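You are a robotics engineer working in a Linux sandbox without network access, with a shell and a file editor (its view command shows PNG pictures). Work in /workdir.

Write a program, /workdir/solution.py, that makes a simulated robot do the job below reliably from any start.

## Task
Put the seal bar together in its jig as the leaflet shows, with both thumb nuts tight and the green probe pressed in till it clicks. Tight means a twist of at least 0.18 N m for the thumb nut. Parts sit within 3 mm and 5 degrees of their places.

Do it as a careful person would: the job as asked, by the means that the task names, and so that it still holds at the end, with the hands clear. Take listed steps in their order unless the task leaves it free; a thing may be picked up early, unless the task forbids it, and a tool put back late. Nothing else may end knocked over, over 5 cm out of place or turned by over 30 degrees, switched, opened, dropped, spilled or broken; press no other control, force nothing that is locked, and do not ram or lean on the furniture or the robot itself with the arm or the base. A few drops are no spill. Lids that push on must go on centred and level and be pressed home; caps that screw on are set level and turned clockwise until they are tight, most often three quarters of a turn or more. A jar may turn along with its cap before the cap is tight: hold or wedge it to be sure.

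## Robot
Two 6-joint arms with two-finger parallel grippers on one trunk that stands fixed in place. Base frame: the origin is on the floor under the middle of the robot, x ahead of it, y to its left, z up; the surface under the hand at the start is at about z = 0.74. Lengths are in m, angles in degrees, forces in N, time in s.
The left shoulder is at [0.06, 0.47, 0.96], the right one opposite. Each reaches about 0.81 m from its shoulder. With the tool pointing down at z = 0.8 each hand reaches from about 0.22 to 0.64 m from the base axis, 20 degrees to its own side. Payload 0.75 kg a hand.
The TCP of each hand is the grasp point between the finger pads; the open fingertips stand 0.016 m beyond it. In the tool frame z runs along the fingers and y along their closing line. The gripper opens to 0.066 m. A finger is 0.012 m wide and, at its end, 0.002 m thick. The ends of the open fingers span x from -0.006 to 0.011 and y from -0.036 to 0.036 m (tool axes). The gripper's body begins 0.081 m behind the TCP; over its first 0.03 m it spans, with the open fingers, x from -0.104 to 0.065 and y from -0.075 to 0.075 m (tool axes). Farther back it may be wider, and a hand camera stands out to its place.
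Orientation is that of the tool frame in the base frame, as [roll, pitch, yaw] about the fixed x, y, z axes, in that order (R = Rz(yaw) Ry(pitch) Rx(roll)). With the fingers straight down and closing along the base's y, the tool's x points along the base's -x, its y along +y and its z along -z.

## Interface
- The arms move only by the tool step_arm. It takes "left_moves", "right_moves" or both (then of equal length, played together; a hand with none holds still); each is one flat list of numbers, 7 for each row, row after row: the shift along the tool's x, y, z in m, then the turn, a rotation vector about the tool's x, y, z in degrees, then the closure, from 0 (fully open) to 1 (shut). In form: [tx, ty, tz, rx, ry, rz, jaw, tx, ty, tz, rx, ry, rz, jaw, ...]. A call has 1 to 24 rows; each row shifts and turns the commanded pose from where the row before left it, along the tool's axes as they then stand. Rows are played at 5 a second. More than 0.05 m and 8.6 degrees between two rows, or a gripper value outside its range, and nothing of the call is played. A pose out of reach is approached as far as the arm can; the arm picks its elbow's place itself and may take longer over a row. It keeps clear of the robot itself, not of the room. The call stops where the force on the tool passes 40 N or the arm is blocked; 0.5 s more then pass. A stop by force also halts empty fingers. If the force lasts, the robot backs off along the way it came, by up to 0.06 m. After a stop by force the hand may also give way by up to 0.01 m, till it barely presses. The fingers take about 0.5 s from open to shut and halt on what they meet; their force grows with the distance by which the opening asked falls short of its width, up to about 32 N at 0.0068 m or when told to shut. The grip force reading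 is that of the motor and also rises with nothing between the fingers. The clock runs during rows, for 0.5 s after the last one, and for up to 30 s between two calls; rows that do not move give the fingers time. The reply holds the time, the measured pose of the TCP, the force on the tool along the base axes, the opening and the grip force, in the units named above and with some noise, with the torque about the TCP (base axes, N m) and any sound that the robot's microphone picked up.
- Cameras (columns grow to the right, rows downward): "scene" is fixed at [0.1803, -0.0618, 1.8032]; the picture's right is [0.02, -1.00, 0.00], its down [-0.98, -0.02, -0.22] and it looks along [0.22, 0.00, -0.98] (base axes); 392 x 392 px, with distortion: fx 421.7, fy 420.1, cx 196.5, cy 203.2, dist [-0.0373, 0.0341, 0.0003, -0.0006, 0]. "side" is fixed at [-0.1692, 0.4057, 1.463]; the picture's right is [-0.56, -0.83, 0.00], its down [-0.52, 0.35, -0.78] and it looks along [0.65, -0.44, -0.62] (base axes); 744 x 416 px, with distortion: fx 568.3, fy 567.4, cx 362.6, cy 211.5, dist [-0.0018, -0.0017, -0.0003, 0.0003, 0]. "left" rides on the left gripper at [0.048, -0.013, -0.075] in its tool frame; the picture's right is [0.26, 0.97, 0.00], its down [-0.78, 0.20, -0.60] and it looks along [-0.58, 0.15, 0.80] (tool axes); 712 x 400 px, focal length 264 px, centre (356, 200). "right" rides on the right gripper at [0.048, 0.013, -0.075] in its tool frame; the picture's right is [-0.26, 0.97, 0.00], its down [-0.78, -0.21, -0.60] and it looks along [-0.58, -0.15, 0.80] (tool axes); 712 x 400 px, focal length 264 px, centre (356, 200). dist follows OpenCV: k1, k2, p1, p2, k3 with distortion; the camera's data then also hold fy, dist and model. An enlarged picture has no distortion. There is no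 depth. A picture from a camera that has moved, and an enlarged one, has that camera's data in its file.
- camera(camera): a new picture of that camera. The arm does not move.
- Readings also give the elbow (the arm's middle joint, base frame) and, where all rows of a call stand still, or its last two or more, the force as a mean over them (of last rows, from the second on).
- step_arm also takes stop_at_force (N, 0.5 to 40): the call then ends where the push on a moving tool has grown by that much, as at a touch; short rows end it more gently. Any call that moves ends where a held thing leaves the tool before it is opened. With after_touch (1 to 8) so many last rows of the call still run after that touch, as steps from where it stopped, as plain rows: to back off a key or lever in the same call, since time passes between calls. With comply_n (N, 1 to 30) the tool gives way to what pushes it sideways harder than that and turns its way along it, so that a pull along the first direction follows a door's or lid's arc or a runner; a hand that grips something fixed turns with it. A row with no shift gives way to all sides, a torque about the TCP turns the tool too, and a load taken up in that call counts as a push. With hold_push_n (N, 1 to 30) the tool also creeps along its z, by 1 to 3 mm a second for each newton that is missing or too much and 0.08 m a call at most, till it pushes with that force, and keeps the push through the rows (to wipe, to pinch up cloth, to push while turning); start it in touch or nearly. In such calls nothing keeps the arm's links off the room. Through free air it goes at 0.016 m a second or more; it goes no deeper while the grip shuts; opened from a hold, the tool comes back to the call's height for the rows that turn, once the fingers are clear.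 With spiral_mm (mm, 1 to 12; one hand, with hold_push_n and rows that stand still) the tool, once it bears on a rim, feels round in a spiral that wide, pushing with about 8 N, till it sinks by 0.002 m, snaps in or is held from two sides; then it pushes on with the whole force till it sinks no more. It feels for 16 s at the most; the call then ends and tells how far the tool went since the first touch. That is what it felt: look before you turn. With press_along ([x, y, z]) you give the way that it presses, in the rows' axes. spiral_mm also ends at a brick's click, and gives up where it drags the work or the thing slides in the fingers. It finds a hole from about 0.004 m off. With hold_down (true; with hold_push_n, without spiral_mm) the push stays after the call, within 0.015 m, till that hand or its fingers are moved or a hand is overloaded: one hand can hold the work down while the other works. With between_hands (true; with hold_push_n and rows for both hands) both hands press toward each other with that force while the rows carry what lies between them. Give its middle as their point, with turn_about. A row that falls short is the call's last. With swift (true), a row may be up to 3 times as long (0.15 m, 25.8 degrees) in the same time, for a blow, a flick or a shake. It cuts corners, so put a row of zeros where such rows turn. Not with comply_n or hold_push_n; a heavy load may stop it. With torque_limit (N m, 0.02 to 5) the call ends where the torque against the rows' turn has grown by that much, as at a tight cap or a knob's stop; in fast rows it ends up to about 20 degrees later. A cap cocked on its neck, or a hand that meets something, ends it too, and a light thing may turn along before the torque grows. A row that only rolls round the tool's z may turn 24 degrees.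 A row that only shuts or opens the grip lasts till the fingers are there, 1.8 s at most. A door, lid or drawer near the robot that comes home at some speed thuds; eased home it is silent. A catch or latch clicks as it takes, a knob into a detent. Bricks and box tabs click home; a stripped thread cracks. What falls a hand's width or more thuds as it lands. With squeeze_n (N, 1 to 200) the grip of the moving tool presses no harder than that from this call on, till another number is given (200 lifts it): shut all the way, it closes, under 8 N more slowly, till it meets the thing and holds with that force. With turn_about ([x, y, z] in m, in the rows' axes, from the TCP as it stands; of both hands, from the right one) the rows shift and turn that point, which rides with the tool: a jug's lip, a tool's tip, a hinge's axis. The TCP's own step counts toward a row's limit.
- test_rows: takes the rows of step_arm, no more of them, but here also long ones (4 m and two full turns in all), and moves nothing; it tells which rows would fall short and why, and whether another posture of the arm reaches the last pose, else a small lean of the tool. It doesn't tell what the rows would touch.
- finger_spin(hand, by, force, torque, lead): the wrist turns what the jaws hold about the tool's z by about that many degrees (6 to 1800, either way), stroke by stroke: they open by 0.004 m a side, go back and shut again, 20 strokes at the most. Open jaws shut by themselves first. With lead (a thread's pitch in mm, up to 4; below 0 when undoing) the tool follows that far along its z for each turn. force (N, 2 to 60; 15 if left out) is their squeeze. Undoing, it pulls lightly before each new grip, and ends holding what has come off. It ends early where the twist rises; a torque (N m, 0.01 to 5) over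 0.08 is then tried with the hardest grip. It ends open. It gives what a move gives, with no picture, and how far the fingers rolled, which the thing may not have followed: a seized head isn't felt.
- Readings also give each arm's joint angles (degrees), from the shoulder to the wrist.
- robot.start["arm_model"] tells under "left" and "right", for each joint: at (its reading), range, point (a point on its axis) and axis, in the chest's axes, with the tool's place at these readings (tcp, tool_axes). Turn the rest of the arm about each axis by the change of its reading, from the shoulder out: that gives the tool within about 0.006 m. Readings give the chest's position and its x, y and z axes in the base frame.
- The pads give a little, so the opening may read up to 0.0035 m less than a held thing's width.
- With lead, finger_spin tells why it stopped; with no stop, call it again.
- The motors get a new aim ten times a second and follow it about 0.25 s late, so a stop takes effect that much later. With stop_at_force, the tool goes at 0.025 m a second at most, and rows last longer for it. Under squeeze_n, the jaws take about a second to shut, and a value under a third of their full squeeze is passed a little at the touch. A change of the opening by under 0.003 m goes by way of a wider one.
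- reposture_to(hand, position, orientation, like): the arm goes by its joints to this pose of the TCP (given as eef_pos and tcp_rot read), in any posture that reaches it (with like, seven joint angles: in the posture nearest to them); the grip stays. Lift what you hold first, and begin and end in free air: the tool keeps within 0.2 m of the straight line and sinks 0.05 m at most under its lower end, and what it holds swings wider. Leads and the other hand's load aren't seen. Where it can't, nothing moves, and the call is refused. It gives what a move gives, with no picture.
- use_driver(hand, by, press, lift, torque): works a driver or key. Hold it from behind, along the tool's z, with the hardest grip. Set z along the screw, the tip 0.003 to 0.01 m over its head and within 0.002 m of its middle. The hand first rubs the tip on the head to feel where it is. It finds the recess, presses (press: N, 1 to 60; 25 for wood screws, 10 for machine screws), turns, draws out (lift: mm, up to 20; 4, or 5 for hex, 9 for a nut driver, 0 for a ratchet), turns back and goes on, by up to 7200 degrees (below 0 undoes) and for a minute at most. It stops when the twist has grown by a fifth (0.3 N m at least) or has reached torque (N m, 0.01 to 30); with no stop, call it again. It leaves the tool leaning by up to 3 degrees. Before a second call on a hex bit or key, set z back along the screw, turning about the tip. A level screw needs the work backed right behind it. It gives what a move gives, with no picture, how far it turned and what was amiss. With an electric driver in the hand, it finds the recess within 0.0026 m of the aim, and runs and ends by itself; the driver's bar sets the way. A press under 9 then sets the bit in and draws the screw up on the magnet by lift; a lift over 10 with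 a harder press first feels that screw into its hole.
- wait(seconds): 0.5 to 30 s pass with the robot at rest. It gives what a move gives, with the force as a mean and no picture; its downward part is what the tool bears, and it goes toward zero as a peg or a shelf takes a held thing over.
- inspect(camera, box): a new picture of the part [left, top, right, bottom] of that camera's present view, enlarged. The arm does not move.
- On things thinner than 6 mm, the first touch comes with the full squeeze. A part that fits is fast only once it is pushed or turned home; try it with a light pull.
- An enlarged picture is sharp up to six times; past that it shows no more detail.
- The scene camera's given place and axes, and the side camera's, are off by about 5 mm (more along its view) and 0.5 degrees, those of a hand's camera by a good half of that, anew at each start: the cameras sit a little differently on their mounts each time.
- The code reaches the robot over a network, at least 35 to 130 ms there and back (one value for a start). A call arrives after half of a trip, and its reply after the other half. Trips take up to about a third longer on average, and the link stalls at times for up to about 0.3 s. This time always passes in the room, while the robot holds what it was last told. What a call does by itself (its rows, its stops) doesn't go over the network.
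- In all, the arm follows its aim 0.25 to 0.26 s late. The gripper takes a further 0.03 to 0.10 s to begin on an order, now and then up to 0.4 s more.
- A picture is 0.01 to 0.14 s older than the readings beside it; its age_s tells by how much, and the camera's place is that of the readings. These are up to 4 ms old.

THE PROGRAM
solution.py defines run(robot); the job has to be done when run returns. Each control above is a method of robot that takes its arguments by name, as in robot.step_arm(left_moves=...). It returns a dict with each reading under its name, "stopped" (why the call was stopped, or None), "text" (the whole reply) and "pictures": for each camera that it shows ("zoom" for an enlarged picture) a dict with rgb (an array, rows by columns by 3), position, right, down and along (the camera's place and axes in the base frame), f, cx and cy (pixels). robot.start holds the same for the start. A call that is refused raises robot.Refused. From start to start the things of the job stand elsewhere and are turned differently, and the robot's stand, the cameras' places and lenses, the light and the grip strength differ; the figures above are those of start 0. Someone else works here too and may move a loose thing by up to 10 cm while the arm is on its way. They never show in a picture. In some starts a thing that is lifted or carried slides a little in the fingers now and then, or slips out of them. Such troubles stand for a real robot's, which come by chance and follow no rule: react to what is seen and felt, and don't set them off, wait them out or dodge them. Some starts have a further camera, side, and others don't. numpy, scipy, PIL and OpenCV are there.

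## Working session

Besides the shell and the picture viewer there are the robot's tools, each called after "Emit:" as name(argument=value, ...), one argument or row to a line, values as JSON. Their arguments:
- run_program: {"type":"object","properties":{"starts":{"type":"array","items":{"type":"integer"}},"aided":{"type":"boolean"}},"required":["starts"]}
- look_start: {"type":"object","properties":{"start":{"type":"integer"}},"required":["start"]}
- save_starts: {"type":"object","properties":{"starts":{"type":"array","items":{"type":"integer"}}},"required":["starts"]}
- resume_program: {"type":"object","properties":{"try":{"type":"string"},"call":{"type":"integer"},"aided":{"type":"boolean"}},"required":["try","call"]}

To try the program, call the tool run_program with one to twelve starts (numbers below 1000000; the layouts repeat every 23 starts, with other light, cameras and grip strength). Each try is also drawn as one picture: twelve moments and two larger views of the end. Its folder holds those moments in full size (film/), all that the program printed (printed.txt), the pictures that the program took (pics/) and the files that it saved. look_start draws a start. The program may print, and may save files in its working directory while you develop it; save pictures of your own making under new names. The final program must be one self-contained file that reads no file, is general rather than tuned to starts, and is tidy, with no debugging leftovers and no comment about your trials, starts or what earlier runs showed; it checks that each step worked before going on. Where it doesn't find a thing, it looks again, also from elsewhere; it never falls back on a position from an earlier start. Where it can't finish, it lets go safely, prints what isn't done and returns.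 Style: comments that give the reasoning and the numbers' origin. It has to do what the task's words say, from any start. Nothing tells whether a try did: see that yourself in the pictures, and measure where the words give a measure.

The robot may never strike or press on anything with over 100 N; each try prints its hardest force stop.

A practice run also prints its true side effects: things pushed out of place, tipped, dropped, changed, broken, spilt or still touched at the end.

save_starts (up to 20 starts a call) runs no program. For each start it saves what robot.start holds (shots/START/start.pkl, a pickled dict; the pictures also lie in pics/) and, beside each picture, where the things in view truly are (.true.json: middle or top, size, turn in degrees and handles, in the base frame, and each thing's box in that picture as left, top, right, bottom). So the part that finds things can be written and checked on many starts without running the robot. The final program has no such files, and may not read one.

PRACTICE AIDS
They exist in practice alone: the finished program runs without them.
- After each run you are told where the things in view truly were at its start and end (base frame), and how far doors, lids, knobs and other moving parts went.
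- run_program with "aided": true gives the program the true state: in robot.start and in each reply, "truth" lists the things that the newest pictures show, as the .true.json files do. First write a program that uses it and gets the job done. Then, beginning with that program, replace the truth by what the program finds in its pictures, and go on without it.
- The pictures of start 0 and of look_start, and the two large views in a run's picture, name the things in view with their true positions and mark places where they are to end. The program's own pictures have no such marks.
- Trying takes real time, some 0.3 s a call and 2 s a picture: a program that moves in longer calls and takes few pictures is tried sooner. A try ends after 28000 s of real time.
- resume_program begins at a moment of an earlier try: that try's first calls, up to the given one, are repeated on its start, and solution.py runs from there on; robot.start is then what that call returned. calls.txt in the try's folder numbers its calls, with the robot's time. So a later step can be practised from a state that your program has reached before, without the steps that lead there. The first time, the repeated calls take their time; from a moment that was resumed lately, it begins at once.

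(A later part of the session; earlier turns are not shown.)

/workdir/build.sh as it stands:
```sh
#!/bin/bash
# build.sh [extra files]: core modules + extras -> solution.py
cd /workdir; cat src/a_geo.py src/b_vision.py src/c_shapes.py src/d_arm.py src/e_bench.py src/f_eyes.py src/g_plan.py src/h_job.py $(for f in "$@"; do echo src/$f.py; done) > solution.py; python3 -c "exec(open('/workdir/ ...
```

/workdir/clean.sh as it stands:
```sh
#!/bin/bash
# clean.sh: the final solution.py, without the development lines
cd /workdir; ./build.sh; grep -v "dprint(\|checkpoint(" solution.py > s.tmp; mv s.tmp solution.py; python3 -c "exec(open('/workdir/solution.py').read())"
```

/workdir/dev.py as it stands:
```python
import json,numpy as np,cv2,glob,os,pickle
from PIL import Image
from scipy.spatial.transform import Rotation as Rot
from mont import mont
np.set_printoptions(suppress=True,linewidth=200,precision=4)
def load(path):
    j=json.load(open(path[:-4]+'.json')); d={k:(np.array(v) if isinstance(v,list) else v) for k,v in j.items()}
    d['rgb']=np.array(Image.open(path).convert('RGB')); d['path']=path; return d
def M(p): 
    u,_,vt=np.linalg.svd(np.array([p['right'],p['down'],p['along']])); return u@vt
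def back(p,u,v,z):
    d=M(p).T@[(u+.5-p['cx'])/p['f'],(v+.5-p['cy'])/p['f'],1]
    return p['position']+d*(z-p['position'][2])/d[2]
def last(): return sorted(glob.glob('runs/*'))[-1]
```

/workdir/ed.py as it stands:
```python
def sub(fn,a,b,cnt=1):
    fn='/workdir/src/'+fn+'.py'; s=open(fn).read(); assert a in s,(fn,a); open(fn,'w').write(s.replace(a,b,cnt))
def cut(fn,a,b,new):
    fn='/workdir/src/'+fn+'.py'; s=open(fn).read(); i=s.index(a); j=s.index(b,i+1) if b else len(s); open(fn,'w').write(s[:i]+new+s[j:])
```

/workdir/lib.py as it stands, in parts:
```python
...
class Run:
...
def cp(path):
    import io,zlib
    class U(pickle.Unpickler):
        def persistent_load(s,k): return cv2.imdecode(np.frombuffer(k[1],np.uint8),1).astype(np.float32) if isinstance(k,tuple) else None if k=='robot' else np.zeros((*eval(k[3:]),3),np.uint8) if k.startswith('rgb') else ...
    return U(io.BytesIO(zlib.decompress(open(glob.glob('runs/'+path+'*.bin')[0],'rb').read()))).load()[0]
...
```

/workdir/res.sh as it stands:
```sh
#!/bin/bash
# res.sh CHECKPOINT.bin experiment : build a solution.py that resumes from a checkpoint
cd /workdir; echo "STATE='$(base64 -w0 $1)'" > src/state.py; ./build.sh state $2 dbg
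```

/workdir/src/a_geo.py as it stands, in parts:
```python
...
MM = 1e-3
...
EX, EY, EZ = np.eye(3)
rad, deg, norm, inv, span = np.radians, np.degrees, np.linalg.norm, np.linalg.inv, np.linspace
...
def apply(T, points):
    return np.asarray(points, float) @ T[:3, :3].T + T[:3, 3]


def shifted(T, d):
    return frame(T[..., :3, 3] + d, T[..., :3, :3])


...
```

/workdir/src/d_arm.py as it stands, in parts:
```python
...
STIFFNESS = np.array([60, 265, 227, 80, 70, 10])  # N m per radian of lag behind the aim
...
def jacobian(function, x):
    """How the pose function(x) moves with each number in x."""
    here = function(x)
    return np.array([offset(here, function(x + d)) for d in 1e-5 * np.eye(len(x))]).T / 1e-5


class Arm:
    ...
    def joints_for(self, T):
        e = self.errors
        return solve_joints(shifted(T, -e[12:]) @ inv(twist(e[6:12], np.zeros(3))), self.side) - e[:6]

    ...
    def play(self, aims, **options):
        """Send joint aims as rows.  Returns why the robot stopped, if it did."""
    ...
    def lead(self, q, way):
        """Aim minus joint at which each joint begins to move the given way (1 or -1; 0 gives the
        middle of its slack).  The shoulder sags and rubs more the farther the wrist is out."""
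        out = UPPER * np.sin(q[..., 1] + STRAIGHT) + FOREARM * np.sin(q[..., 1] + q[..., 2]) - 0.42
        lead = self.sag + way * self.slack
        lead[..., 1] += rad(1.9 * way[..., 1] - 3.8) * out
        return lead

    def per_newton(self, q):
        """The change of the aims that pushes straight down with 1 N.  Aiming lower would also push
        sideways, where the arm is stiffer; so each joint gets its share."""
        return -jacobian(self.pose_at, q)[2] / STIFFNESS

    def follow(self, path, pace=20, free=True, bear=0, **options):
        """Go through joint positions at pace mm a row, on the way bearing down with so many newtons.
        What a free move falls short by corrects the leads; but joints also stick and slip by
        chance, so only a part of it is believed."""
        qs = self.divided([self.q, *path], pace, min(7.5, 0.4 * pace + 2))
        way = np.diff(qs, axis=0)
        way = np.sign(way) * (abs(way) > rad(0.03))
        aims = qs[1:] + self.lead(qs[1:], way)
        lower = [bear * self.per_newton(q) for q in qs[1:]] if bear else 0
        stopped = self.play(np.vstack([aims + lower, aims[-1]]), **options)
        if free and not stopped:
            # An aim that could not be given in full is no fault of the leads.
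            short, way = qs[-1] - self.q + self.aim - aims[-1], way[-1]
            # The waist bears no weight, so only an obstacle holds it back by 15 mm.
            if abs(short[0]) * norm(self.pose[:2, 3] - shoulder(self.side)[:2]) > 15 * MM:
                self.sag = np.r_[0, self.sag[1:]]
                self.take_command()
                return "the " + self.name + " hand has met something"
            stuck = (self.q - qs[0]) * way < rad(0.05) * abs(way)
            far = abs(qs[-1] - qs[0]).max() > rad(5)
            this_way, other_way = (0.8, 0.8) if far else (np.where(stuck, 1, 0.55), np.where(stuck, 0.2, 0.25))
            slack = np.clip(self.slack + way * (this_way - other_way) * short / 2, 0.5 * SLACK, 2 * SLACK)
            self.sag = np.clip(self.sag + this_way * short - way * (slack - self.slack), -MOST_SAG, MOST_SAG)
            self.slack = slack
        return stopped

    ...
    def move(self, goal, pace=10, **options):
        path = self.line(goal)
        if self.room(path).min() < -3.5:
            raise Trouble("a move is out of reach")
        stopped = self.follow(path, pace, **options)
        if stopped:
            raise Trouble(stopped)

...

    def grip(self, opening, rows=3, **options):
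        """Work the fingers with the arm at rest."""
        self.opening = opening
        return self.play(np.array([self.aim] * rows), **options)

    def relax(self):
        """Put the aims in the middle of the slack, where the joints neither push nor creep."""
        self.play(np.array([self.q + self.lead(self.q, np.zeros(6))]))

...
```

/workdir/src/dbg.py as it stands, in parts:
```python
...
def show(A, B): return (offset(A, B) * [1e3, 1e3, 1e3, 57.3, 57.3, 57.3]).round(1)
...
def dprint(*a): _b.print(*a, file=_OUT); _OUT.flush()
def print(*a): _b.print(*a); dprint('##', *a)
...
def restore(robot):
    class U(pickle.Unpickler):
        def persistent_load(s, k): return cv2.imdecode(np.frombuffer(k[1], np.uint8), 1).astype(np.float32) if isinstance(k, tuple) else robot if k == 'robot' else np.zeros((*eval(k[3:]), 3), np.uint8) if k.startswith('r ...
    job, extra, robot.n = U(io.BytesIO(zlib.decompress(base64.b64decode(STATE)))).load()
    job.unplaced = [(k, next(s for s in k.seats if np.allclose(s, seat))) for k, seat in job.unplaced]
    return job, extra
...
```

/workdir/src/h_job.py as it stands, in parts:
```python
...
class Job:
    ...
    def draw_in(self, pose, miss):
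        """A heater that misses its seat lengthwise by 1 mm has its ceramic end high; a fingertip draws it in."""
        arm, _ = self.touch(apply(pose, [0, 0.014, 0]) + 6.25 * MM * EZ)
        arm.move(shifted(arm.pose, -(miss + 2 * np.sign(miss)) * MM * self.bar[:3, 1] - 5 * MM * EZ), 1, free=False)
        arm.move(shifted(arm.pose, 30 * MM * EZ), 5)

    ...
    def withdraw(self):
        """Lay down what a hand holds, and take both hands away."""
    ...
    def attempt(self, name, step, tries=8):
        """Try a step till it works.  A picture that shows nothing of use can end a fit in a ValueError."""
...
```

Emit:
run_program(
  starts=[124,86,102,107,83,80,82,95],
)

```text
start 124: the program ran to its end; ended at 1948 s after 1069 calls; force stops 0; side effects: none; picture: runs/040_start124/film.png
truly, at the start (base frame, m): cartridge heater middle [0.519, 0.24, 0.76], turned -90.0 degrees; cartridge heater middle [0.573, 0.24, 0.76], turned -90.0 degrees; heater clamp middle [0.413, 0.249, 0.748], turned 74.0 degrees; insulating plate middle [0.386, -0.238, 0.751], turned -178.0 degrees; thumb nut middle [0.582, -0.186, 0.749], turned -84.0 degrees; thumb nut middle [0.586, -0.118, 0.749], turned 180.0 degrees; temperature probe middle [0.528, -0.287, 0.749], turned -114.0 degrees; seal bar middle [0.525, -0.05, 0.778], turned -90.0 degrees; leaflet middle [0.753, -0.102, 0.873], turned -80.0 degrees
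truly, at the end (base frame, m): cartridge heater middle [0.542, -0.05, 0.768], turned -90.0 degrees; cartridge heater middle [0.51, -0.05, 0.768], turned -90.0 degrees; heater clamp middle [0.526, -0.035, 0.776], turned 90.0 degrees; insulating plate middle [0.525, -0.035, 0.789], turned 90.0 degrees; thumb nut middle [0.526, -0.087, 0.803], turned -56.0 degrees; thumb nut middle [0.526, 0.017, 0.803], turned 65.0 degrees; temperature probe middle [0.525, -0.035, 0.794], turned 86.0 degrees
The seal bar is put together.

start 86: the program ran to its end; ended at 1717 s after 899 calls; force stops 0; side effects: none; picture: runs/040_start86/film.png
truly, at the start (base frame, m): cartridge heater middle [0.519, 0.24, 0.76], turned -90.0 degrees; cartridge heater middle [0.573, 0.24, 0.76], turned -90.0 degrees; heater clamp middle [0.394, 0.19, 0.748], turned -143.0 degrees; insulating plate middle [0.408, -0.272, 0.755], turned -89.0 degrees; thumb nut middle [0.55, -0.393, 0.749], turned -14.0 degrees; thumb nut middle [0.442, -0.115, 0.749], turned 25.0 degrees; temperature probe middle [0.538, -0.281, 0.749], turned 164.0 degrees; seal bar middle [0.525, -0.05, 0.778], turned -90.0 degrees; leaflet middle [0.752, -0.158, 0.873], turned -92.0 degrees
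truly, at the end (base frame, m): cartridge heater middle [0.509, -0.051, 0.768], turned -90.0 degrees; cartridge heater middle [0.541, -0.051, 0.768], turned -90.0 degrees; heater clamp middle [0.525, -0.037, 0.776], turned 90.0 degrees; insulating plate middle [0.525, -0.036, 0.789], turned -89.0 degrees; thumb nut middle [0.525, -0.088, 0.803], turned 11.0 degrees; thumb nut middle [0.525, 0.016, 0.803], turned 46.0 degrees; temperature probe middle [0.525, -0.036, 0.794], turned 92.0 degrees
The seal bar is put together.

start 102: the program ran to its end; ended at 1977 s after 1044 calls; force stops 0; side effects: none; picture: runs/040_start102/film.png
truly, at the start (base frame, m): cartridge heater middle [0.519, 0.34, 0.76], turned -90.0 degrees; cartridge heater middle [0.573, 0.34, 0.76], turned -90.0 degrees; heater clamp middle [0.443, 0.357, 0.748], turned -84.0 degrees; insulating plate middle [0.417, -0.087, 0.75], turned -75.0 degrees; thumb nut middle [0.369, 0.22, 0.749], turned 88.0 degrees; thumb nut middle [0.604, -0.103, 0.749], turned -118.0 degrees; temperature probe middle [0.682, -0.208, 0.749], turned -32.0 degrees; small rusk box middle [0.392, -0.956, 0.817], turned -92.0 degrees; small rusk box middle [0.474, -0.956, 0.817], turned -89.0 degrees; small rusk box middle [0.556, -0.958, 0.817], turned -87.0 degrees; seal bar middle [0.525, 0.05, 0.778], turned -90.0 degrees; small rusk box middle [0.391, -1.042, 0.817], turned -88.0 degrees; small rusk box middle [0.639, -0.956, 0.817], turned -93.0 degrees; small rusk box middle [0.475, -1.039, 0.817], turned -90.0 degrees
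truly, at the end (base frame, m): cartridge heater middle [0.508, 0.05, 0.768], turned -90.0 degrees; cartridge heater middle [0.54, 0.05, 0.768], turned -90.0 degrees; heater clamp middle [0.524, 0.064, 0.776], turned -90.0 degrees; insulating plate middle [0.524, 0.065, 0.789], turned -90.0 degrees; thumb nut middle [0.525, 0.117, 0.803], turned 65.0 degrees; thumb nut middle [0.524, 0.013, 0.803], turned -176.0 degrees; temperature probe middle [0.524, 0.065, 0.794], turned 99.0 degrees
While fitting the clamp: it is no longer where it was
The seal bar is put together.

start 107: the program ran to its end; ended at 2084 s after 1107 calls; force stops 0; side effects: none; picture: runs/040_start107/film.png
truly, at the start (base frame, m): cartridge heater middle [0.569, 0.39, 0.76], turned -90.0 degrees; cartridge heater middle [0.623, 0.39, 0.76], turned -90.0 degrees; heater clamp middle [0.441, 0.336, 0.748], turned -19.0 degrees; insulating plate middle [0.433, 0.032, 0.745], turned -4.0 degrees; thumb nut middle [0.46, -0.055, 0.749], turned 87.0 degrees; thumb nut middle [0.664, -0.096, 0.749], turned 10.0 degrees; temperature probe middle [0.543, -0.151, 0.749], turned 171.0 degrees; seal bar middle [0.575, 0.1, 0.778], turned -90.0 degrees
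truly, at the end (base frame, m): cartridge heater middle [0.59, 0.1, 0.768], turned -90.0 degrees; cartridge heater middle [0.558, 0.1, 0.768], turned -90.0 degrees; heater clamp middle [0.575, 0.115, 0.776], turned 90.0 degrees; insulating plate middle [0.574, 0.115, 0.789], turned -89.0 degrees; thumb nut middle [0.574, 0.167, 0.803], turned 114.0 degrees; thumb nut middle [0.574, 0.063, 0.803], turned 18.0 degrees; temperature probe middle [0.574, 0.115, 0.794], turned 135.0 degrees
The seal bar is put together.

start 83: the program ran to its end; ended at 1860 s after 977 calls; force stops 0; side effects: none; picture: runs/040_start83/film.png
truly, at the start (base frame, m): cartridge heater middle [0.519, 0.29, 0.76], turned -90.0 degrees; cartridge heater middle [0.573, 0.29, 0.76], turned -90.0 degrees; heater clamp middle [0.395, 0.201, 0.748], turned 125.0 degrees; insulating plate middle [0.42, -0.077, 0.745], turned -87.0 degrees; thumb nut middle [0.573, -0.188, 0.749], turned -59.0 degrees; thumb nut middle [0.324, -0.352, 0.749], turned -103.0 degrees; temperature probe middle [0.474, -0.219, 0.749], turned 69.0 degrees; seal bar middle [0.525, 0.0, 0.778], turned -90.0 degrees
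truly, at the end (base frame, m): cartridge heater middle [0.541, -0.001, 0.768], turned -90.0 degrees; cartridge heater middle [0.509, -0.001, 0.768], turned -90.0 degrees; heater clamp middle [0.525, 0.014, 0.776], turned -90.0 degrees; insulating plate middle [0.525, 0.014, 0.789], turned -90.0 degrees; thumb nut middle [0.525, 0.066, 0.803], turned -51.0 degrees; thumb nut middle [0.525, -0.038, 0.803], turned -25.0 degrees; temperature probe middle [0.525, 0.014, 0.794], turned 94.0 degrees
The seal bar is put together.

start 80: the program ran to its end; ended at 1770 s after 1120 calls; force stops 0; side effects: none; picture: runs/040_start80/film.png
truly, at the start (base frame, m): cartridge heater middle [0.519, 0.29, 0.76], turned -90.0 degrees; cartridge heater middle [0.573, 0.29, 0.76], turned -90.0 degrees; heater clamp middle [0.385, 0.335, 0.748], turned -100.0 degrees; insulating plate middle [0.369, -0.104, 0.745], turned 88.0 degrees; thumb nut middle [0.59, 0.082, 0.749], turned 152.0 degrees; thumb nut middle [0.449, -0.104, 0.749], turned 125.0 degrees; temperature probe middle [0.58, -0.146, 0.749], turned -43.0 degrees; seal bar middle [0.525, 0.0, 0.778], turned -90.0 degrees; leaflet middle [0.741, 0.041, 0.873], turned -94.0 degrees
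truly, at the end (base frame, m): cartridge heater middle [0.509, -0.003, 0.77], turned -90.0 degrees; cartridge heater middle [0.541, -0.001, 0.768], turned -90.0 degrees; heater clamp middle [0.385, 0.335, 0.748], turned -100.0 degrees; insulating plate middle [0.369, -0.104, 0.745], turned 88.0 degrees; thumb nut middle [0.403, 0.027, 0.749], turned 151.0 degrees; thumb nut middle [0.449, -0.104, 0.749], turned 125.0 degrees; temperature probe middle [0.58, -0.146, 0.749], turned -43.0 degrees
While fitting the heater: it does not go all the way down
While fitting the heater: it does not go all the way down
While fitting the heater: it does not go all the way down
While fitting the heater: it does not go all the way down
While fitting the heater: it does not go all the way down
While fitting the heater: it does not go all the way down
While fitting the heater: it does not go all the way down
While fitting the heater: it does not go all the way down
Not fitted: heater, clamp, plate, nut, nut, probe

start 82: the program ran to its end; ended at 1756 s after 970 calls; force stops 0; side effects: none; picture: runs/040_start82/film.png
truly, at the start (base frame, m): cartridge heater middle [0.519, 0.29, 0.76], turned -90.0 degrees; cartridge heater middle [0.573, 0.29, 0.76], turned -90.0 degrees; heater clamp middle [0.406, 0.095, 0.748], turned 90.0 degrees; insulating plate middle [0.32, -0.144, 0.745], turned -87.0 degrees; thumb nut middle [0.323, 0.05, 0.749], turned -147.0 degrees; thumb nut middle [0.447, -0.025, 0.749], turned 16.0 degrees; temperature probe middle [0.425, -0.093, 0.749], turned 78.0 degrees; seal bar middle [0.525, 0.0, 0.778], turned -90.0 degrees
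truly, at the end (base frame, m): cartridge heater middle [0.541, -0.001, 0.768], turned -90.0 degrees; cartridge heater middle [0.509, -0.001, 0.768], turned -90.0 degrees; heater clamp middle [0.525, 0.014, 0.776], turned 90.0 degrees; insulating plate middle [0.525, 0.014, 0.789], turned 91.0 degrees; thumb nut middle [0.525, 0.066, 0.803], turned -7.0 degrees; thumb nut middle [0.524, -0.038, 0.803], turned -111.0 degrees; temperature probe middle [0.524, 0.014, 0.794], turned 88.0 degrees
The seal bar is put together.

start 95: the program ran to its end; ended at 2196 s after 1332 calls; force stops 0; side effects: none; picture: runs/040_start95/film.png
truly, at the start (base frame, m): cartridge heater middle [0.469, 0.24, 0.76], turned -90.0 degrees; cartridge heater middle [0.523, 0.24, 0.76], turned -90.0 degrees; heater clamp middle [0.296, 0.067, 0.748], turned -101.0 degrees; insulating plate middle [0.356, -0.208, 0.745], turned 172.0 degrees; thumb nut middle [0.571, -0.135, 0.749], turned 71.0 degrees; thumb nut middle [0.436, -0.355, 0.749], turned -40.0 degrees; temperature probe middle [0.528, -0.074, 0.749], turned 180.0 degrees; seal bar middle [0.475, -0.05, 0.778], turned -90.0 degrees
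truly, at the end (base frame, m): cartridge heater middle [0.491, -0.051, 0.768], turned -90.0 degrees; cartridge heater middle [0.459, -0.052, 0.768], turned -90.0 degrees; heater clamp middle [0.475, -0.036, 0.776], turned -90.0 degrees; insulating plate middle [0.475, -0.036, 0.789], turned -90.0 degrees; thumb nut middle [0.475, -0.089, 0.803], turned 2.0 degrees; thumb nut middle [0.475, 0.015, 0.803], turned -158.0 degrees; temperature probe middle [0.475, -0.037, 0.794], turned -11.0 degrees
While making room: the hand does not get down to it
While fitting the plate: stopped in row 14 (right hand): the held thing left the tool; the commanded pose is now the measured one
The seal bar is put together.
```

```bash
cd /workdir && ./clean.sh; grep -v "   fit\|SURVEY" runs/040_start80/dbg.txt | sed -n '1,400p' | awk '/MOVE heater/{n++} n>=2' | head -90 | cut -c1-170; ls runs/040_start80 | head -30
```

```text
MOVE heater left 28 direct [ -6.  43.  89. -45.  54. -71.] [0.     0.0076 0.0122 1.    ]
   at pick [ 0.   0.  -0.5 -0.1  0.2  0.6] -1.0
   gap 0.0116 held [ 0.2944  0.0411 13.9626]
   place mark [10.4267] raised 6.053854714729079
   over [ 0.9 -0.8 21.4  2.  -0.  -0.2]
   over [ 0.6 -0.2 15.8 -0.3 -0.   0.4]
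CHECKPOINT heater_over 270 clock 371.9
      sink [-0.5 -0.3  5.7 -0.   0.2 -0. ] 2.3
      sink [ 1.6 -1.1  3.8 -0.4 -0.4  0.3] 2.1
      sink [ 1.6 -1.2  3.8 -0.4 -0.4  0.3] 2.2
      sink [ 1.5 -1.   3.8 -0.4 -0.5 -0. ] 2.8
      sink [ 1.5 -0.9  3.7 -0.6 -0.4  0.1] 5.2
   before release [ 1.5 -1.  10.4 -1.2 -0.   0.5]
   before release [ 0.  -0.5  9.5  0.4 -0.   0.1]
SEATED heater [-0.2 -0.6  1.7 -1.2 -0.   0. ] 0.7
CHECKPOINT heater_standing 310 clock 407.9
      sink [ 0.7  0.4  7.5 -0.  -0.1  0.2] 3.6
      sink [-0.2 -1.   7.6 -0.3  0.  -0.1] 2.4
      sink [ 0.4 -1.2  7.5 -0.1 -0.5  0.1] 5.9
      sink [-0.2 -1.4  7.6 -0.4  0.1  0.1] 4.5
SEATED heater [ 0.1 -0.6  1.8 -1.7 -0.  -0.2] 0.62
CHECKPOINT heater_standing 329 clock 438.3
      sink [ 0.3 -1.1  9.2 -0.4 -0.3 -0.2] 3.0
      sink [ 0.  -0.5  7.7 -0.  -0.1 -0.4] 3.2
      sink [ 1.7 -0.   7.4 -0.1 -0.3  0.6] 7.2
      sink [ 1.3 -0.2  7.5  0.2 -0.1  0.3] 3.7
      sink [-1.1  1.   7.3 -0.2  0.1  0.2] -2.0
SEATED heater [ 0.  -0.5  1.9 -1.9 -0.  -0.2] 0.68
CHECKPOINT heater_standing 349 clock 469.1
      sink [ 1.1 -1.2  7.4  0.1 -0.2 -0.1] 2.1
      sink [ 1.1 -1.2  7.3 -0.1 -0.2 -0. ] -3.6
      sink [ 1.1 -1.1  7.3 -0.2 -0.2  0.1] -2.9
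      sink [ 1.2 -1.   7.3 -0.3 -0.4  0. ] 0.8
SEATED heater [ 0.  -0.5  1.8 -1.9 -0.  -0.1] 0.68
CHECKPOINT heater_standing 371 clock 501.8
      sink [ 0.6 -0.1  7.4 -0.1 -0.1 -0.1] 3.6
      sink [ 0.9 -0.3  7.5 -0.2 -0.3 -0.1] 5.6
      sink [ 1.  -0.4  7.4 -0.1 -0.3 -0.1] 5.6
      sink [ 1.1 -0.3  7.3 -0.3 -0.   0.2] 6.8
SEATED heater [ 0.2 -1.1  1.7 -1.4 -0.  -0. ] 0.64
CHECKPOINT heater_standing 387 clock 528.9
      sink [ 2.2 -1.9  7.7 -0.  -0.2  0.1] 4.2
      sink [ 1.9 -2.   8.2 -0.4 -0.3  0. ] -2.7
      sink [-0.2  0.7  7.7  0.1 -0.2 -0.1] -3.0
## While fitting the heater: it does not go all the way down
CHECKPOINT trouble 398 clock 547.7
SEATED heater [ 0.4 -1.5  0.9 -0.9 -0.   0.4] 0.7
CHECKPOINT heater_standing 409 clock 571.3
      sink [ 1.3  1.1  8.4  0.2 -0.2  0.1] 2.6
      sink [ 0.9  0.2  8.4 -0.1 -0.2  0. ] 2.7
      sink [ 1.4  0.   8.4 -0.1 -0.4  0. ] 5.1
      sink [ 1.1 -0.1  8.4 -0.4 -0.1  0.2] 3.6
SEATED heater [ 0.4 -0.9  2.  -1.9 -0.   0.1] 0.69
CHECKPOINT heater_standing 426 clock 604.4
      sink [ 1.4  0.8  7.5  0.1 -0.4  0.1] 3.4
      sink [ 0.9  0.8  7.4 -0.  -0.1  0.2] 4.2
      sink [ 0.9  0.7  7.4 -0.  -0.   0.2] 5.5
      sink [ 1.8 -0.4  7.4 -0.3 -0.5 -0.1] 7.2
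SEATED heater [ 0.5 -1.8  1.7 -1.5 -0.   0.2] 0.66
CHECKPOINT heater_standing 446 clock 635.4
      sink [-1.2  2.   7.5  0.4 -0.  -0. ] 1.8
      sink [ 2.4 -1.8  7.6 -0.2 -0.4  0. ] 3.2
      sink [ 0.3 -0.5  7.3 -0.5 -0.2  0.3] -2.2
      sink [ 1.2 -1.3  7.8 -0.3 -0.1 -0. ] 4.8
SEATED heater [ 0.3 -1.7  1.4 -1.3  0.   0.2] 0.67
CHECKPOINT heater_standing 463 clock 663.5
      sink [ 0.5 -1.3  7.7 -0.4 -0.1  0.1] 3.6
      sink [-0.4 -0.9  7.8  0.2 -0.2 -0.1] 4.8
      sink [ 0.2 -1.   7.9 -0.  -0.3 -0.2] 5.9
      sink [ 0.3 -1.   7.8 -0.5  0.1  0.1] 7.4
SEATED heater [ 0.4 -0.7  1.9 -1.9 -0.   0.1] 0.69
CHECKPOINT heater_standing 480 clock 694.0
      sink [ 0.4  0.   7.3 -0.  -0.  -0. ] 3.2
      sink [ 1.1 -0.9  7.5 -0.3 -0.3  0.1] 4.2
      sink [ 0.8 -0.9  7.5 -0.1 -0.5 -0.2] 5.2
      sink [ 0.1 -0.7  7.5 -0.1  0.   0. ] 5.3
## While fitting the heater: it does not go all the way down
CHECKPOINT trouble 497 clock 717.9
SEATED heater [ 0.3 -1.4  1.2 -0.9 -0.   0.4] 0.73
CHECKPOINT heater_standing 508 clock 741.8
      sink [ 0.5 -0.8  8.   0.3 -0.2 -0.4] 3.9
      sink [ 1.8 -0.7  7.9 -0.4 -0.2  0.1] -2.6
      sink [ 1.2 -0.4  7.8 -0.4 -0.3  0.2] 1.1
      sink [ 1.2 -0.3  7.9 -0.3 -0.2  0.2] 4.5
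SEATED heater [ 0.4 -0.6  1.9 -1.9 -0.   0.1] 0.68
CHECKPOINT heater_standing 533 clock 781.9
      sink [ 0.5 -1.2  7.4 -0.3 -0.1 -0. ] 4.1
      sink [ 0.5 -1.1  7.2 -0.3 -0.1  0. ] 4.4
      sink [ 0.4 -1.2  7.2 -0.1 -0.4 -0.1] 5.7
SEATED heater [ 0.4 -1.1  2.  -1.9 -0.   0.1] 0.7
calls.txt
cp_heater_over_159.bin
cp_heater_over_270.bin
cp_heater_standing_1010.bin
cp_heater_standing_1031.bin
cp_heater_standing_1054.bin
cp_heater_standing_1070.bin
cp_heater_standing_1096.bin
cp_heater_standing_310.bin
cp_heater_standing_329.bin
cp_heater_standing_349.bin
cp_heater_standing_371.bin
cp_heater_standing_387.bin
cp_heater_standing_409.bin
cp_heater_standing_426.bin
cp_heater_standing_446.bin
cp_heater_standing_463.bin
cp_heater_standing_480.bin
cp_heater_standing_508.bin
cp_heater_standing_533.bin
cp_heater_standing_549.bin
cp_heater_standing_565.bin
cp_heater_standing_587.bin
cp_heater_standing_607.bin
cp_heater_standing_631.bin
cp_heater_standing_647.bin
cp_heater_standing_663.bin
cp_heater_standing_681.bin
cp_heater_standing_704.bin
cp_heater_standing_725.bin
```

```bash
cd /workdir && grep -c "heater_standing" runs/0[234]*/dbg.txt | grep -v ":0"; sed -n 1,60p src/c_shapes.py
```

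```text
runs/025_start40/dbg.txt:1
runs/025_start41/dbg.txt:1
runs/029_start21/dbg.txt:1
runs/029_start22/dbg.txt:1
runs/030_start75/dbg.txt:1
runs/031_start57/dbg.txt:1
runs/040_start107/dbg.txt:4
runs/040_start80/dbg.txt:40

# ---------------------------------------------------------------- the things
# Sizes in mm, measured in enlarged pictures.

BAR_TOP, CLAMP_TOP, PLATE_TOP, STUD_TOP, STUD_Y, GROOVE_X = 28, 44, 54, 67, 52, 16


def make_bar():
    """The bar in its jig.  Origin: on the bench under the middle hole; the black block is at -y."""
    s, top = Shape(), BAR_TOP
    s.block((-27, 27), (-85, 85), (8, top), BRASS)
    s.block((-29, 29), (-113, -85), (8, top), DARK)
    # The grooves interrupt the rim at which the brass meets the block.
    across_groove = (abs(s.edges[:, 1] + 85 * MM) < 1e-6) & (abs(abs(s.edges[:, 0]) - GROOVE_X * MM) < 9.5 * MM)
    s.edges = s.edges[~across_groove]
    s.circle((0, 0, top), EZ, 2.9, BRASS, hole=True)
    for side in (-1, 1):
        x = side * GROOVE_X
        for wall in (-1, 1):
            s.line((x + wall * 6.5, -85, top), (x + wall * 6.5, 77, top), wall * EX, EZ, BRASS, 6)
            s.line((x + wall * 9.05, -106, top), (x + wall * 9.05, -86, top), wall * EX, EZ, ANY)
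        s.line((x - 6, 77.2, top), (x + 6, 77.2, top), EY, EZ, BRASS, 2)
        s.line((x - 8, -106.8, top), (x + 8, -106.8, top), -EY, EZ, ANY, 2)
        s.tube((0, side * STUD_Y, top), (0, side * STUD_Y, PLATE_TOP), 2.95, ANY, (False, False))
        s.tube((0, side * STUD_Y, PLATE_TOP), (0, side * STUD_Y, STUD_TOP - 2), 2.85, ANY, (False, False))
        s.solids += [box((side * 28, side * 38), (y - 11, y + 11), (8, 18)) for y in (-62, 62)]
    s.block((-42, 42), (-128.2, 100.1), (0, 6.7), LIGHT, "z")
    s.solids += [box((-20, 20), (-124, 96), (8, 18)), box((-12, 12), (-152, 124), (0, 5))]
    s.patch(span(-24, 24, 5), span(-82, 82, 20), top, BRASS)
    s.patch(span(-26, 26, 6), span(-110, -88, 4), top, DARK)
    s.patch((-39, 39), span(-124, 96, 20), 8, LIGHT)
    s.patch(span(-38, 38, 8), (-126, 98), 8, LIGHT)
    s.patch((-48, 48), span(-124, 96, 20), 0, BLUE)
    s.patch((-38, -28, -18, 18, 28, 38), (-134, 106), 0, BLUE)
    return s


def make_heater():
    """Along y, about its middle; the ceramic end is at -y."""
    s = Shape()
    s.tube((0, -71, 0), (0, 90, 0), 6.25, ANY, (False, True))
    s.tube((0, -90, 0), (0, -71.3, 0), 8.5, LIGHT)
    s.patch((-4, 0, 4), span(-64, 86, 12), 3, ANY)
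    s.patch((-6, 0, 6), span(-86, -72, 4), 5, LIGHT)
    s.patch((-13, 13), span(-90, -74, 5), 0, BLUE)
    s.patch((-11, 11), span(80, 92, 5), 0, BLUE)
    s.patch(span(-9, 9, 5), (-99, 99), 0, BLUE)
    return s


def make_slab(thickness, colour):
    """The clamp or the plate: along y, about the middle of its underside."""
    s = Shape()
    s.block((-27, 27), (-80, 80), (0.7, thickness), BROWN if colour == BROWN else ANY)
    for y in (-STUD_Y, 0, STUD_Y):
        s.circle((0, y, thickness), EZ, 3.55, colour, hole=True)
        s.circle((0, y, 0), -EZ, 3.55, colour, hole=True)
    s.patch((-23, -10, 10, 23), span(-76, 76, 12), thickness, colour)
    s.patch((-35, 35), span(-76, 76, 12), thickness / 2, BLUE)
    s.patch(span(-22, 22, 8), (-76, 76), thickness, colour)
```

```bash
cd /workdir && for r in 025_start40 025_start41 029_start21 029_start22 031_start57 040_start107; do echo == $r; grep "SEATED heater\|before release\|heater_standing" runs/$r/dbg.txt | awk '/SEATED clamp/{exit} {print}' | head -14 | grep -B2 -A2 "heater_standing" | cut -c1-90; done; cat > q18.py <<'E'
from lib import *
np.set_printoptions(suppress=True,precision=1,linewidth=220)
r=Run('040_start80'); j=cp('040_start80/cp_heater_standing_310')
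inb=lambda T:(inv(j.bar)@T)[:3,3]*1e3
k=0
for i,c in enumerate(r.calls):
    p=c['pose']; tip=apply(inv(j.bar),apply(p,np.array([0,0,.016])))*1e3
    if abs(tip[0]+16)<8 and abs(tip[1])<20 and tip[2]<45 and 'gap: 0.00' in [l for l in c['text'].split('\n') if l.startswith(c['name']+'_finger_gap')][0]:
        f=[l for l in c['text'].split('\n') if l.startswith(c['name']+'_contact')][0][20:]
        print(i,c['name'],c['n'],'tip',tip,deg(c['aim']-c['q']),f, (j.bar[:3,:3].T@p[:3,2]*100), (j.bar[:3,:3].T@p[:3,1]*100)); k+=1
        if k>45: break
print(deg(c['q']))
ids=[i for i,l in enumerate(r.log) if any(f['name']=='HEATER' for f in l['fits'])]
print([(i,r.log[i]['camera']) for i in ids[:50]])
E
python3 q18.py
```

```text
== 025_start40
   before release [ 0.1 -0.2  5.6  0.8  0.   0.2]
SEATED heater [-0.3  0.3  1.4  1.2 -0.  -0. ] 0.47
CHECKPOINT heater_standing 206 clock 312.1
SEATED heater [-0.2 -0.3 -0.1  0.   0.  -0.1] 0.73
   before release [ 0.8  0.9 -0.4  0.2 -0.5  0.3]
== 025_start41
   before release [0.8 0.5 8.1 0.2 0.  0.3]
SEATED heater [ 0.1  1.1  2.7 -1.9 -0.  -0.1] 0.75
CHECKPOINT heater_standing 212 clock 282.7
SEATED heater [-0.2 -0.5 -0.6 -0.2  0.  -0.1] 0.77
   before release [ 0.3  0.7  0.4  0.1  0.3 -0.1]
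== 029_start21
   before release [-0.3  0.5  4.6 -0.7  0.   0.5]
SEATED heater [-0.2  0.8  3.2  3.2  0.  -0.2] 0.55
CHECKPOINT heater_standing 352 clock 461.9
SEATED heater [ 0.1  0.3  0.   0.1 -0.  -0.1] 0.63
   before release [ 0.7 -0.4  0.2  0.1 -0.3 -0. ]
== 029_start22
   before release [-1.3 -0.6  8.5 -0.1  0.  -0.2]
SEATED heater [ 0.9 -0.6  1.6 -1.3  0.   0.4] 0.66
CHECKPOINT heater_standing 361 clock 486.6
SEATED heater [ 0.2 -0.9 -0.8  0.   0.  -0. ] 0.7
   before release [-0.6  0.5 10.1  0.7  0.   0.1]
== 031_start57
   before release [0.1 0.3 8.8 0.1 0.  0.2]
SEATED heater [ 0.1  1.3  2.8 -2.  -0.  -0.1] 0.67
CHECKPOINT heater_standing 259 clock 400.4
SEATED heater [-0.2  0.2 -0.5 -0.4  0.  -0.1] 0.6
   before release [-0.1  0.2 -0.  -0.2  0.  -0.3]
== 040_start107
   before release [ 1.2 -0.2  7.1 -0.4 -0.   0.3]
SEATED heater [-0.3 -1.6  1.9 -1.6 -0.  -0.4] 0.67
CHECKPOINT heater_standing 134 clock 192.2
SEATED heater [-0.4 -0.7  1.2  1.7  0.   0.2] 0.61
CHECKPOINT heater_standing 156 clock 239.5
SEATED heater [-0.4 -0.6  1.2  1.8  0.   0.3] 0.63
CHECKPOINT heater_standing 184 clock 281.9
SEATED heater [-0.5 -0.6  1.7  1.9  0.   0.3] 0.68
CHECKPOINT heater_standing 203 clock 315.0
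SEATED heater [ 0.2 -0.8 -0.6  0.  -0.  -0.1] 0.67
   before release [ 0.5 -1.3  9.4 -0.3  0.   0.1]
534 left 3 tip [-10.7  -4.   42.7] [-0.7 -0.3  0.7  0.8 -1.3 -1.6] [-6.6, 6.5, 2.6] [ 23.1 -41.1 -88.2] [-86.7 -49.8   0.5]
535 left 2 tip [-12.2  -6.6  43. ] [-0.9 -2.2  1.5  0.6 -1.2 -1.7] [7.0, -6.2, -5.0] [ 23.7 -41.  -88.1] [-86.9 -49.5  -0.3]
536 left 2 tip [-13.5  -5.3  44.1] [-0.5 -1.9  1.2  0.7 -0.9 -1.6] [9.9, -8.9, -3.8] [ 23.5 -41.2 -88. ] [-86.9 -49.6  -0. ]
537 left 2 tip [-13.8  -4.   41.8] [-1.  -0.1  0.4  0.4 -0.7 -1.6] [-6.1, 4.8, 2.0] [ 23.3 -40.4 -88.5] [-86.9 -49.5  -0.2]
538 left 2 tip [-11.9  -6.6  42.1] [-0.8 -0.1  0.7  0.5 -0.8 -1.4] [-1.1, 0.7, 1.9] [ 23.8 -41.4 -87.9] [-86.7 -49.7  -0.1]
539 left 3 tip [-13.   -5.6  41.1] [-0.8 -1.   1.5  0.6 -0.5 -1.6] [6.2, -5.4, 0.3] [ 23.6 -41.  -88.1] [-86.9 -49.5  -0.2]
540 left 2 tip [-13.   -5.4  41.2] [-0.8  0.   1.6  0.3 -0.6 -1.5] [-1.0, 1.5, 6.9] [ 23.5 -40.9 -88.2] [-86.9 -49.5  -0.2]
541 left 2 tip [-13.   -5.4  41.2] [-0.8  0.2  1.6  0.2 -0.8 -1.4] [-0.5, 0.2, 6.1] [ 23.6 -40.9 -88.1] [-86.9 -49.5  -0.3]
542 left 2 tip [-13.1  -5.3  41.2] [-0.9  0.3  1.7  0.7 -0.6 -1.5] [0.2, -0.1, 6.9] [ 23.2 -41.3 -88.1] [-86.6 -50.    0.7]
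543 left 9 tip [-13.   -5.   41.2] [-0.3 -0.8  1.8  0.3 -0.9 -0.9] [5.3, -6.4, 0.3] [ 23.7 -41.8 -87.7] [-86.5 -50.2   0.6]
549 left 3 tip [-15.2  -4.   41.9] [-0.5 -0.4  1.8  0.4 -1.4 -1.5] [-0.5, -1.1, 2.0] [ 22.7 -40.5 -88.6] [-87.2 -49.    0.1]
550 left 2 tip [-15.2  -4.3  43. ] [-0.8 -2.1  1.7  0.5 -1.5 -1.9] [9.1, -7.2, -3.3] [ 22.8 -40.7 -88.5] [-87.  -49.4   0.3]
551 left 2 tip [-13.   -4.2  41.6] [-0.8 -0.3  1.3  0.1 -1.3 -1.1] [-3.1, 3.3, 3.0] [ 23.8 -40.6 -88.2] [-86.6 -50.   -0.3]
552 left 2 tip [-14.   -4.3  41.2] [-0.8 -0.2  1.8  0.4 -1.4 -1.1] [-0.7, 1.1, 4.1] [ 23.1 -41.  -88.2] [-86.8 -49.6   0.3]
553 left 2 tip [-13.8  -4.4  41.1] [-1.1 -0.   1.9  0.7 -1.6 -1.6] [-6.0, 7.8, 6.7] [ 23.1 -41.  -88.2] [-86.8 -49.7   0.3]
554 left 2 tip [-12.4  -5.4  41.5] [-1.1  0.1  2.   0.4 -1.3 -1.4] [-0.4, 1.7, 5.6] [ 24.1 -41.1 -87.9] [-87.  -49.3  -0.8]
555 left 9 tip [-12.3  -5.6  41.4] [-0.7 -0.9  1.9  0.8 -1.2 -1.2] [6.8, -7.3, 2.3] [ 24.3 -42.2 -87.3] [-86.9 -49.4  -0.3]
561 left 4 tip [-14.2  -3.2  41.6] [-1.  -0.3  1.7  0.5 -1.7 -1.5] [-0.5, 0.3, 4.0] [ 22.8 -40.7 -88.5] [-87.  -49.3   0.3]
562 left 2 tip [-13.8  -4.6  41.8] [-1.1 -0.3  0.8  0.5 -1.3 -2. ] [-1.8, 3.6, 2.3] [ 23.5 -40.8 -88.2] [-87.  -49.3  -0.5]
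563 left 2 tip [-13.7  -5.   41.3] [-0.9 -0.1  0.7  0.3 -1.1 -1.9] [-6.0, 5.2, 3.3] [ 23.6 -40.9 -88.1] [-86.9 -49.5  -0.3]
564 left 2 tip [-13.5  -5.4  41.1] [-0.6 -0.   0.5  0.4 -0.8 -1.2] [-7.3, 5.1, 3.4] [ 23.6 -41.1 -88. ] [-86.8 -49.7  -0. ]
565 left 2 tip [-13.7  -5.4  41.1] [-0.8  0.1  0.5  0.6 -0.8 -1.3] [-3.2, 2.3, 4.1] [ 23.4 -41.  -88.1] [-86.9 -49.4  -0. ]
566 left 9 tip [-13.6  -5.3  41. ] [-0.4 -0.9  2.1  0.3 -1.5 -1.2] [6.7, -7.5, 1.9] [ 23.8 -41.6 -87.8] [-87.  -49.3  -0.2]
572 left 4 tip [-15.5  -4.2  40.7] [-0.8 -0.4  1.6  0.7 -1.4 -1.7] [-5.8, 5.1, 4.1] [ 22.7 -40.8 -88.4] [-87.1 -49.1   0.3]
573 left 2 tip [-13.3  -4.4  42.4] [-0.9 -2.1  0.9  0.9 -1.2 -2.1] [1.5, -1.3, -3.1] [ 23.2 -41.1 -88.2] [-86.8 -49.6   0.3]
574 left 2 tip [-13.2  -3.4  41.1] [-1.3 -0.2  1.3  1.2 -0.9 -2.1] [2.9, -3.2, 4.4] [ 23.5 -41.1 -88.1] [-86.7 -49.8   0.1]
575 left 2 tip [-13.7  -3.5  41.2] [-1.2  0.1  0.7  0.5 -1.1 -2. ] [-8.1, 7.3, 4.1] [ 23.6 -40.3 -88.4] [-87.1 -49.1  -0.9]
576 left 2 tip [-12.4  -4.6  41.1] [-0.6  0.   1.   0.1 -1.2 -1.4] [-7.4, 7.3, 5.0] [ 23.8 -40.7 -88.2] [-87.  -49.4  -0.6]
577 left 2 tip [-12.   -4.7  41. ] [-1.   0.   1.8  0.5 -1.2 -1.5] [3.2, -1.7, 7.7] [ 23.5 -41.3 -88. ] [-86.8 -49.7   0.2]
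578 left 9 tip [-12.   -4.9  41. ] [-0.7 -0.9  2.   0.3 -1.6 -0.9] [6.4, -5.5, 3.0] [ 23.8 -41.5 -87.8] [-86.7 -49.9   0.1]
584 left 4 tip [-15.6  -4.4  42.2] [-0.5  0.   0.4  0.6 -1.2 -1.3] [-7.9, 6.4, 2.5] [ 22.9 -40.5 -88.5] [-86.7 -49.8   0.3]
586 left 2 tip [-15.2  -5.2  43.9] [-0.4 -1.9  1.   0.8 -0.8 -1.5] [9.1, -7.7, -3.4] [ 23.2 -41.2 -88.1] [-86.9 -49.5   0.3]
587 left 2 tip [-13.5  -3.7  41. ] [-0.5 -0.4  1.3  0.4 -1.4 -1.5] [-9.4, 6.6, 2.4] [ 23.  -39.9 -88.8] [-86.8 -49.6  -0.2]
589 left 2 tip [-15.9  -6.6  44.1] [-0.9 -0.1  1.4  0.2 -1.1 -1.5] [-1.1, 0.8, 2.5] [ 23.5 -40.8 -88.2] [-87.1 -49.2  -0.5]
590 left 2 tip [-14.1  -2.5  41.6] [-0.6 -0.3  1.   0.3 -1.3 -1.2] [-6.5, 4.4, 1.6] [ 22.8 -40.4 -88.6] [-86.6 -49.9   0.5]
592 left 2 tip [-14.7  -5.3  43.8] [-1.   0.   0.7  0.7 -0.9 -2. ] [-1.7, 1.5, 1.0] [ 23.6 -40.8 -88.2] [-87.2 -48.9  -0.7]
593 left 2 tip [-14.9  -4.4  41.1] [-0.5 -0.   0.6  0.5 -0.9 -1.7] [-7.0, 5.9, 2.5] [ 23.  -40.8 -88.4] [-86.7 -49.7   0.4]
594 left 2 tip [-12.8  -6.3  41.3] [-0.8 -0.1  1.2  0.8 -1.4 -1.7] [-6.1, 5.2, 5.0] [ 23.4 -41.2 -88. ] [-87.  -49.3  -0.1]
595 left 2 tip [-12.8  -5.8  41.2] [-0.8 -1.7  1.6  0.8 -1.  -1.8] [7.2, -6.8, -2.0] [ 23.9 -41.2 -87.9] [-86.9 -49.4  -0.5]
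596 left 2 tip [-13.1  -4.9  41.3] [-0.6  0.2  1.4  0.9 -0.5 -1.7] [3.4, -4.7, 4.3] [ 23.5 -41.5 -87.9] [-86.6 -50.    0.4]
597 left 9 tip [-12.4  -4.8  41.1] [-0.7 -0.7  1.9  0.8 -1.6 -1.6] [4.4, -4.5, 2.8] [ 23.6 -42.3 -87.5] [-86.6 -50.    0.8]
687 left 3 tip [-11.7  -2.7  43.9] [-0.7  0.   1.1  0.4 -1.2 -1.8] [0.6, -0.6, 2.6] [ 23.8 -40.5 -88.3] [-86.7 -49.8  -0.5]
688 left 2 tip [-13.2  -2.5  41.1] [-1.3 -0.1  0.4  0.7 -1.1 -1.9] [-8.1, 6.7, 2.5] [ 22.9 -40.5 -88.5] [-86.7 -49.8   0.3]
689 left 2 tip [-14.3  -6.7  42.4] [-1.2 -1.2  0.5  1.1 -1.  -2.7] [-2.2, 4.0, -0.1] [ 23.4 -41.  -88.1] [-87.1 -49.1  -0.3]
690 left 2 tip [-14.   -5.2  44.7] [-0.6 -2.   0.9  0.6 -1.3 -2.1] [5.8, -4.8, -4.2] [ 23.3 -40.6 -88.4] [-86.6 -49.9   0.1]
691 left 2 tip [-13.7  -5.2  42.6] [-0.7 -0.   0.9  1.  -0.9 -2.2] [-0.6, 0.1, 2.0] [ 23.2 -41.3 -88.1] [-86.7 -49.8   0.5]
[ -41.    53.1   61.4  -16.5   41.5 -155. ]
[(9, 'scene'), (10, 'scene'), (36, 'scene'), (37, 'scene'), (51, 'scene'), (52, 'scene'), (62, 'scene'), (63, 'scene'), (69, 'left'), (70, 'left'), (71, 'left'), (72, 'left'), (73, 'left'), (74, 'right'), (75, 'scene'), (76, 'left'), (77, 'right'), (78, 'scene'), (79, 'left'), (80, 'right'), (81, 'scene'), (82, 'left'), (83, 'right'), (84, 'scene'), (85, 'left'), (86, 'right'), (87, 'scene'), (88, 'left'), (89, 'right'), (90, 'scene'), (91, 'left'), (92, 'right'), (93, 'scene'), (98, 'scene'), (104, 'left'), (105, 'left'), (106, 'left'), (107, 'left'), (108, 'left'), (109, 'right'), (110, 'scene'), (111, 'left'), (112, 'right'), (113, 'scene'), (114, 'left'), (115, 'right'), (116, 'scene'), (117, 'left'), (118, 'right'), (119, 'scene')]
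```

```bash
cd /workdir && cat > e43.py <<'E'
from ed import *
cut('d_arm','    def per_newton(self','    def follow(self','''    def per_newton(self, q, way=-EZ):
        """The change of the aims that pushes with 1 N, straight down or another way.  Aiming lower would
        also push sideways, where the arm is stiffer; so each joint gets its share."""
        return way @ jacobian(self.pose_at, q)[:3] / STIFFNESS

''')
sub('d_arm','''    def grip(self, opening''','''    def rub(self, way, far):
        """Bear down with 7 N and draw the fingertips a few mm along a level way.  Friction holds both them
        and the joints, so aim and force go on ahead step by step till the hand has come so far."""
        start, q = self.pose, self.q
        for step in range(1, 17):
            goal = self.joints_for(shifted(start, step * MM * way))
            aim = goal + self.lead(goal, np.sign(goal - q)) + self.per_newton(q, 0.4 * step * way - 7 * EZ)
            if self.play(np.array([aim] * 2)) or (self.pose - start)[:3, 3] @ way > far:
                break
            dprint('      rub', step, show(start, self.pose), self.upthrust)
        dprint('      rubbed', step, show(start, self.pose), self.upthrust)
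        self.relax()

    def grip(self, opening''')
sub('h_job','''        arm.move(shifted(arm.pose, -(miss + 2 * np.sign(miss)) * MM * self.bar[:3, 1] - 5 * MM * EZ), 1, free=False)
''','''        arm.rub(-np.sign(miss) * self.bar[:3, 1], (abs(miss) + 1.5) * MM)
''')
E
python3 e43.py && cat > src/r2.py <<'E'

def run(robot):
    # go on from a checkpoint, and stop once the part in work is fitted
    job, x = restore(robot)
    job.standing = []
    job.attempt('fitting', job.fit_next, 1)
    job.withdraw()
E
./res.sh runs/040_start80/cp_heater_standing_310.bin r2
```

```text
(no output)
```

Emit:
resume_program(
  try="040_start80",
  call=310,
)

```text
start 80: the program ran to its end; ended at 462 s after 31 calls; force stops 0; side effects: none; picture: runs/041_start80/film.png
truly, at the start (base frame, m): cartridge heater middle [0.519, 0.29, 0.76], turned -90.0 degrees; cartridge heater middle [0.573, 0.29, 0.76], turned -90.0 degrees; heater clamp middle [0.385, 0.335, 0.748], turned -100.0 degrees; insulating plate middle [0.369, -0.104, 0.745], turned 88.0 degrees; thumb nut middle [0.59, 0.082, 0.749], turned 152.0 degrees; thumb nut middle [0.449, -0.104, 0.749], turned 125.0 degrees; temperature probe middle [0.58, -0.146, 0.749], turned -43.0 degrees; seal bar middle [0.525, 0.0, 0.778], turned -90.0 degrees; leaflet middle [0.741, 0.041, 0.873], turned -94.0 degrees
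truly, at the end (base frame, m): cartridge heater middle [0.509, -0.001, 0.768], turned -90.0 degrees; cartridge heater middle [0.541, 0.0, 0.768], turned -90.0 degrees; heater clamp middle [0.385, 0.335, 0.748], turned -100.0 degrees; insulating plate middle [0.369, -0.104, 0.745], turned 88.0 degrees; thumb nut middle [0.403, 0.027, 0.749], turned 151.0 degrees; thumb nut middle [0.449, -0.104, 0.749], turned 125.0 degrees; temperature probe middle [0.58, -0.146, 0.749], turned -43.0 degrees
```

```bash
cd /workdir && grep -v "   fit" runs/041_start80/dbg.txt | cut -c1-140; ./res.sh runs/040_start107/cp_heater_standing_134.bin r2
```

```text
SEATED heater [-0.2 -0.9  1.4 -0.9 -0.   0.1] 0.69
CHECKPOINT heater_standing 313 clock 407.9
      sink [-0.4  0.4  7.8  0.   0.3  0.1] 1.8
      sink [-0.3  0.5  7.8  0.3 -0.1 -0.2] 4.9
      sink [ 1.  -1.2  7.7  0.1 -0.1 -0.1] 4.1
      sink [ 0.7 -0.6  7.5 -0.6 -0.2  0.3] -2.8
      rubbed 1 [-4.   4.2 -2.7  0.4  0.6  0.2] 0.8
SEATED heater [ 0.3 -0.  -0.5 -0.1 -0.  -0.1] 0.57
RSS MB 267 cpu 6.064399278
```

Emit:
resume_program(
  try="040_start107",
  call=134,
)

```text
start 107: the program ran to its end; ended at 279 s after 47 calls; force stops 0; side effects: none; picture: runs/042_start107/film.png
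truly, at the start (base frame, m): cartridge heater middle [0.569, 0.39, 0.76], turned -90.0 degrees; cartridge heater middle [0.623, 0.39, 0.76], turned -90.0 degrees; heater clamp middle [0.441, 0.336, 0.748], turned -19.0 degrees; insulating plate middle [0.433, 0.032, 0.745], turned -4.0 degrees; thumb nut middle [0.46, -0.055, 0.749], turned 87.0 degrees; thumb nut middle [0.664, -0.096, 0.749], turned 10.0 degrees; temperature probe middle [0.543, -0.151, 0.749], turned 171.0 degrees; seal bar middle [0.575, 0.1, 0.778], turned -90.0 degrees
truly, at the end (base frame, m): cartridge heater middle [0.591, 0.099, 0.768], turned -90.0 degrees; cartridge heater middle [0.623, 0.39, 0.76], turned -90.0 degrees; heater clamp middle [0.441, 0.336, 0.748], turned -19.0 degrees; insulating plate middle [0.433, 0.032, 0.745], turned -4.0 degrees; thumb nut middle [0.46, -0.055, 0.749], turned 87.0 degrees; thumb nut middle [0.664, -0.096, 0.749], turned 10.0 degrees; temperature probe middle [0.543, -0.151, 0.749], turned 171.0 degrees
```

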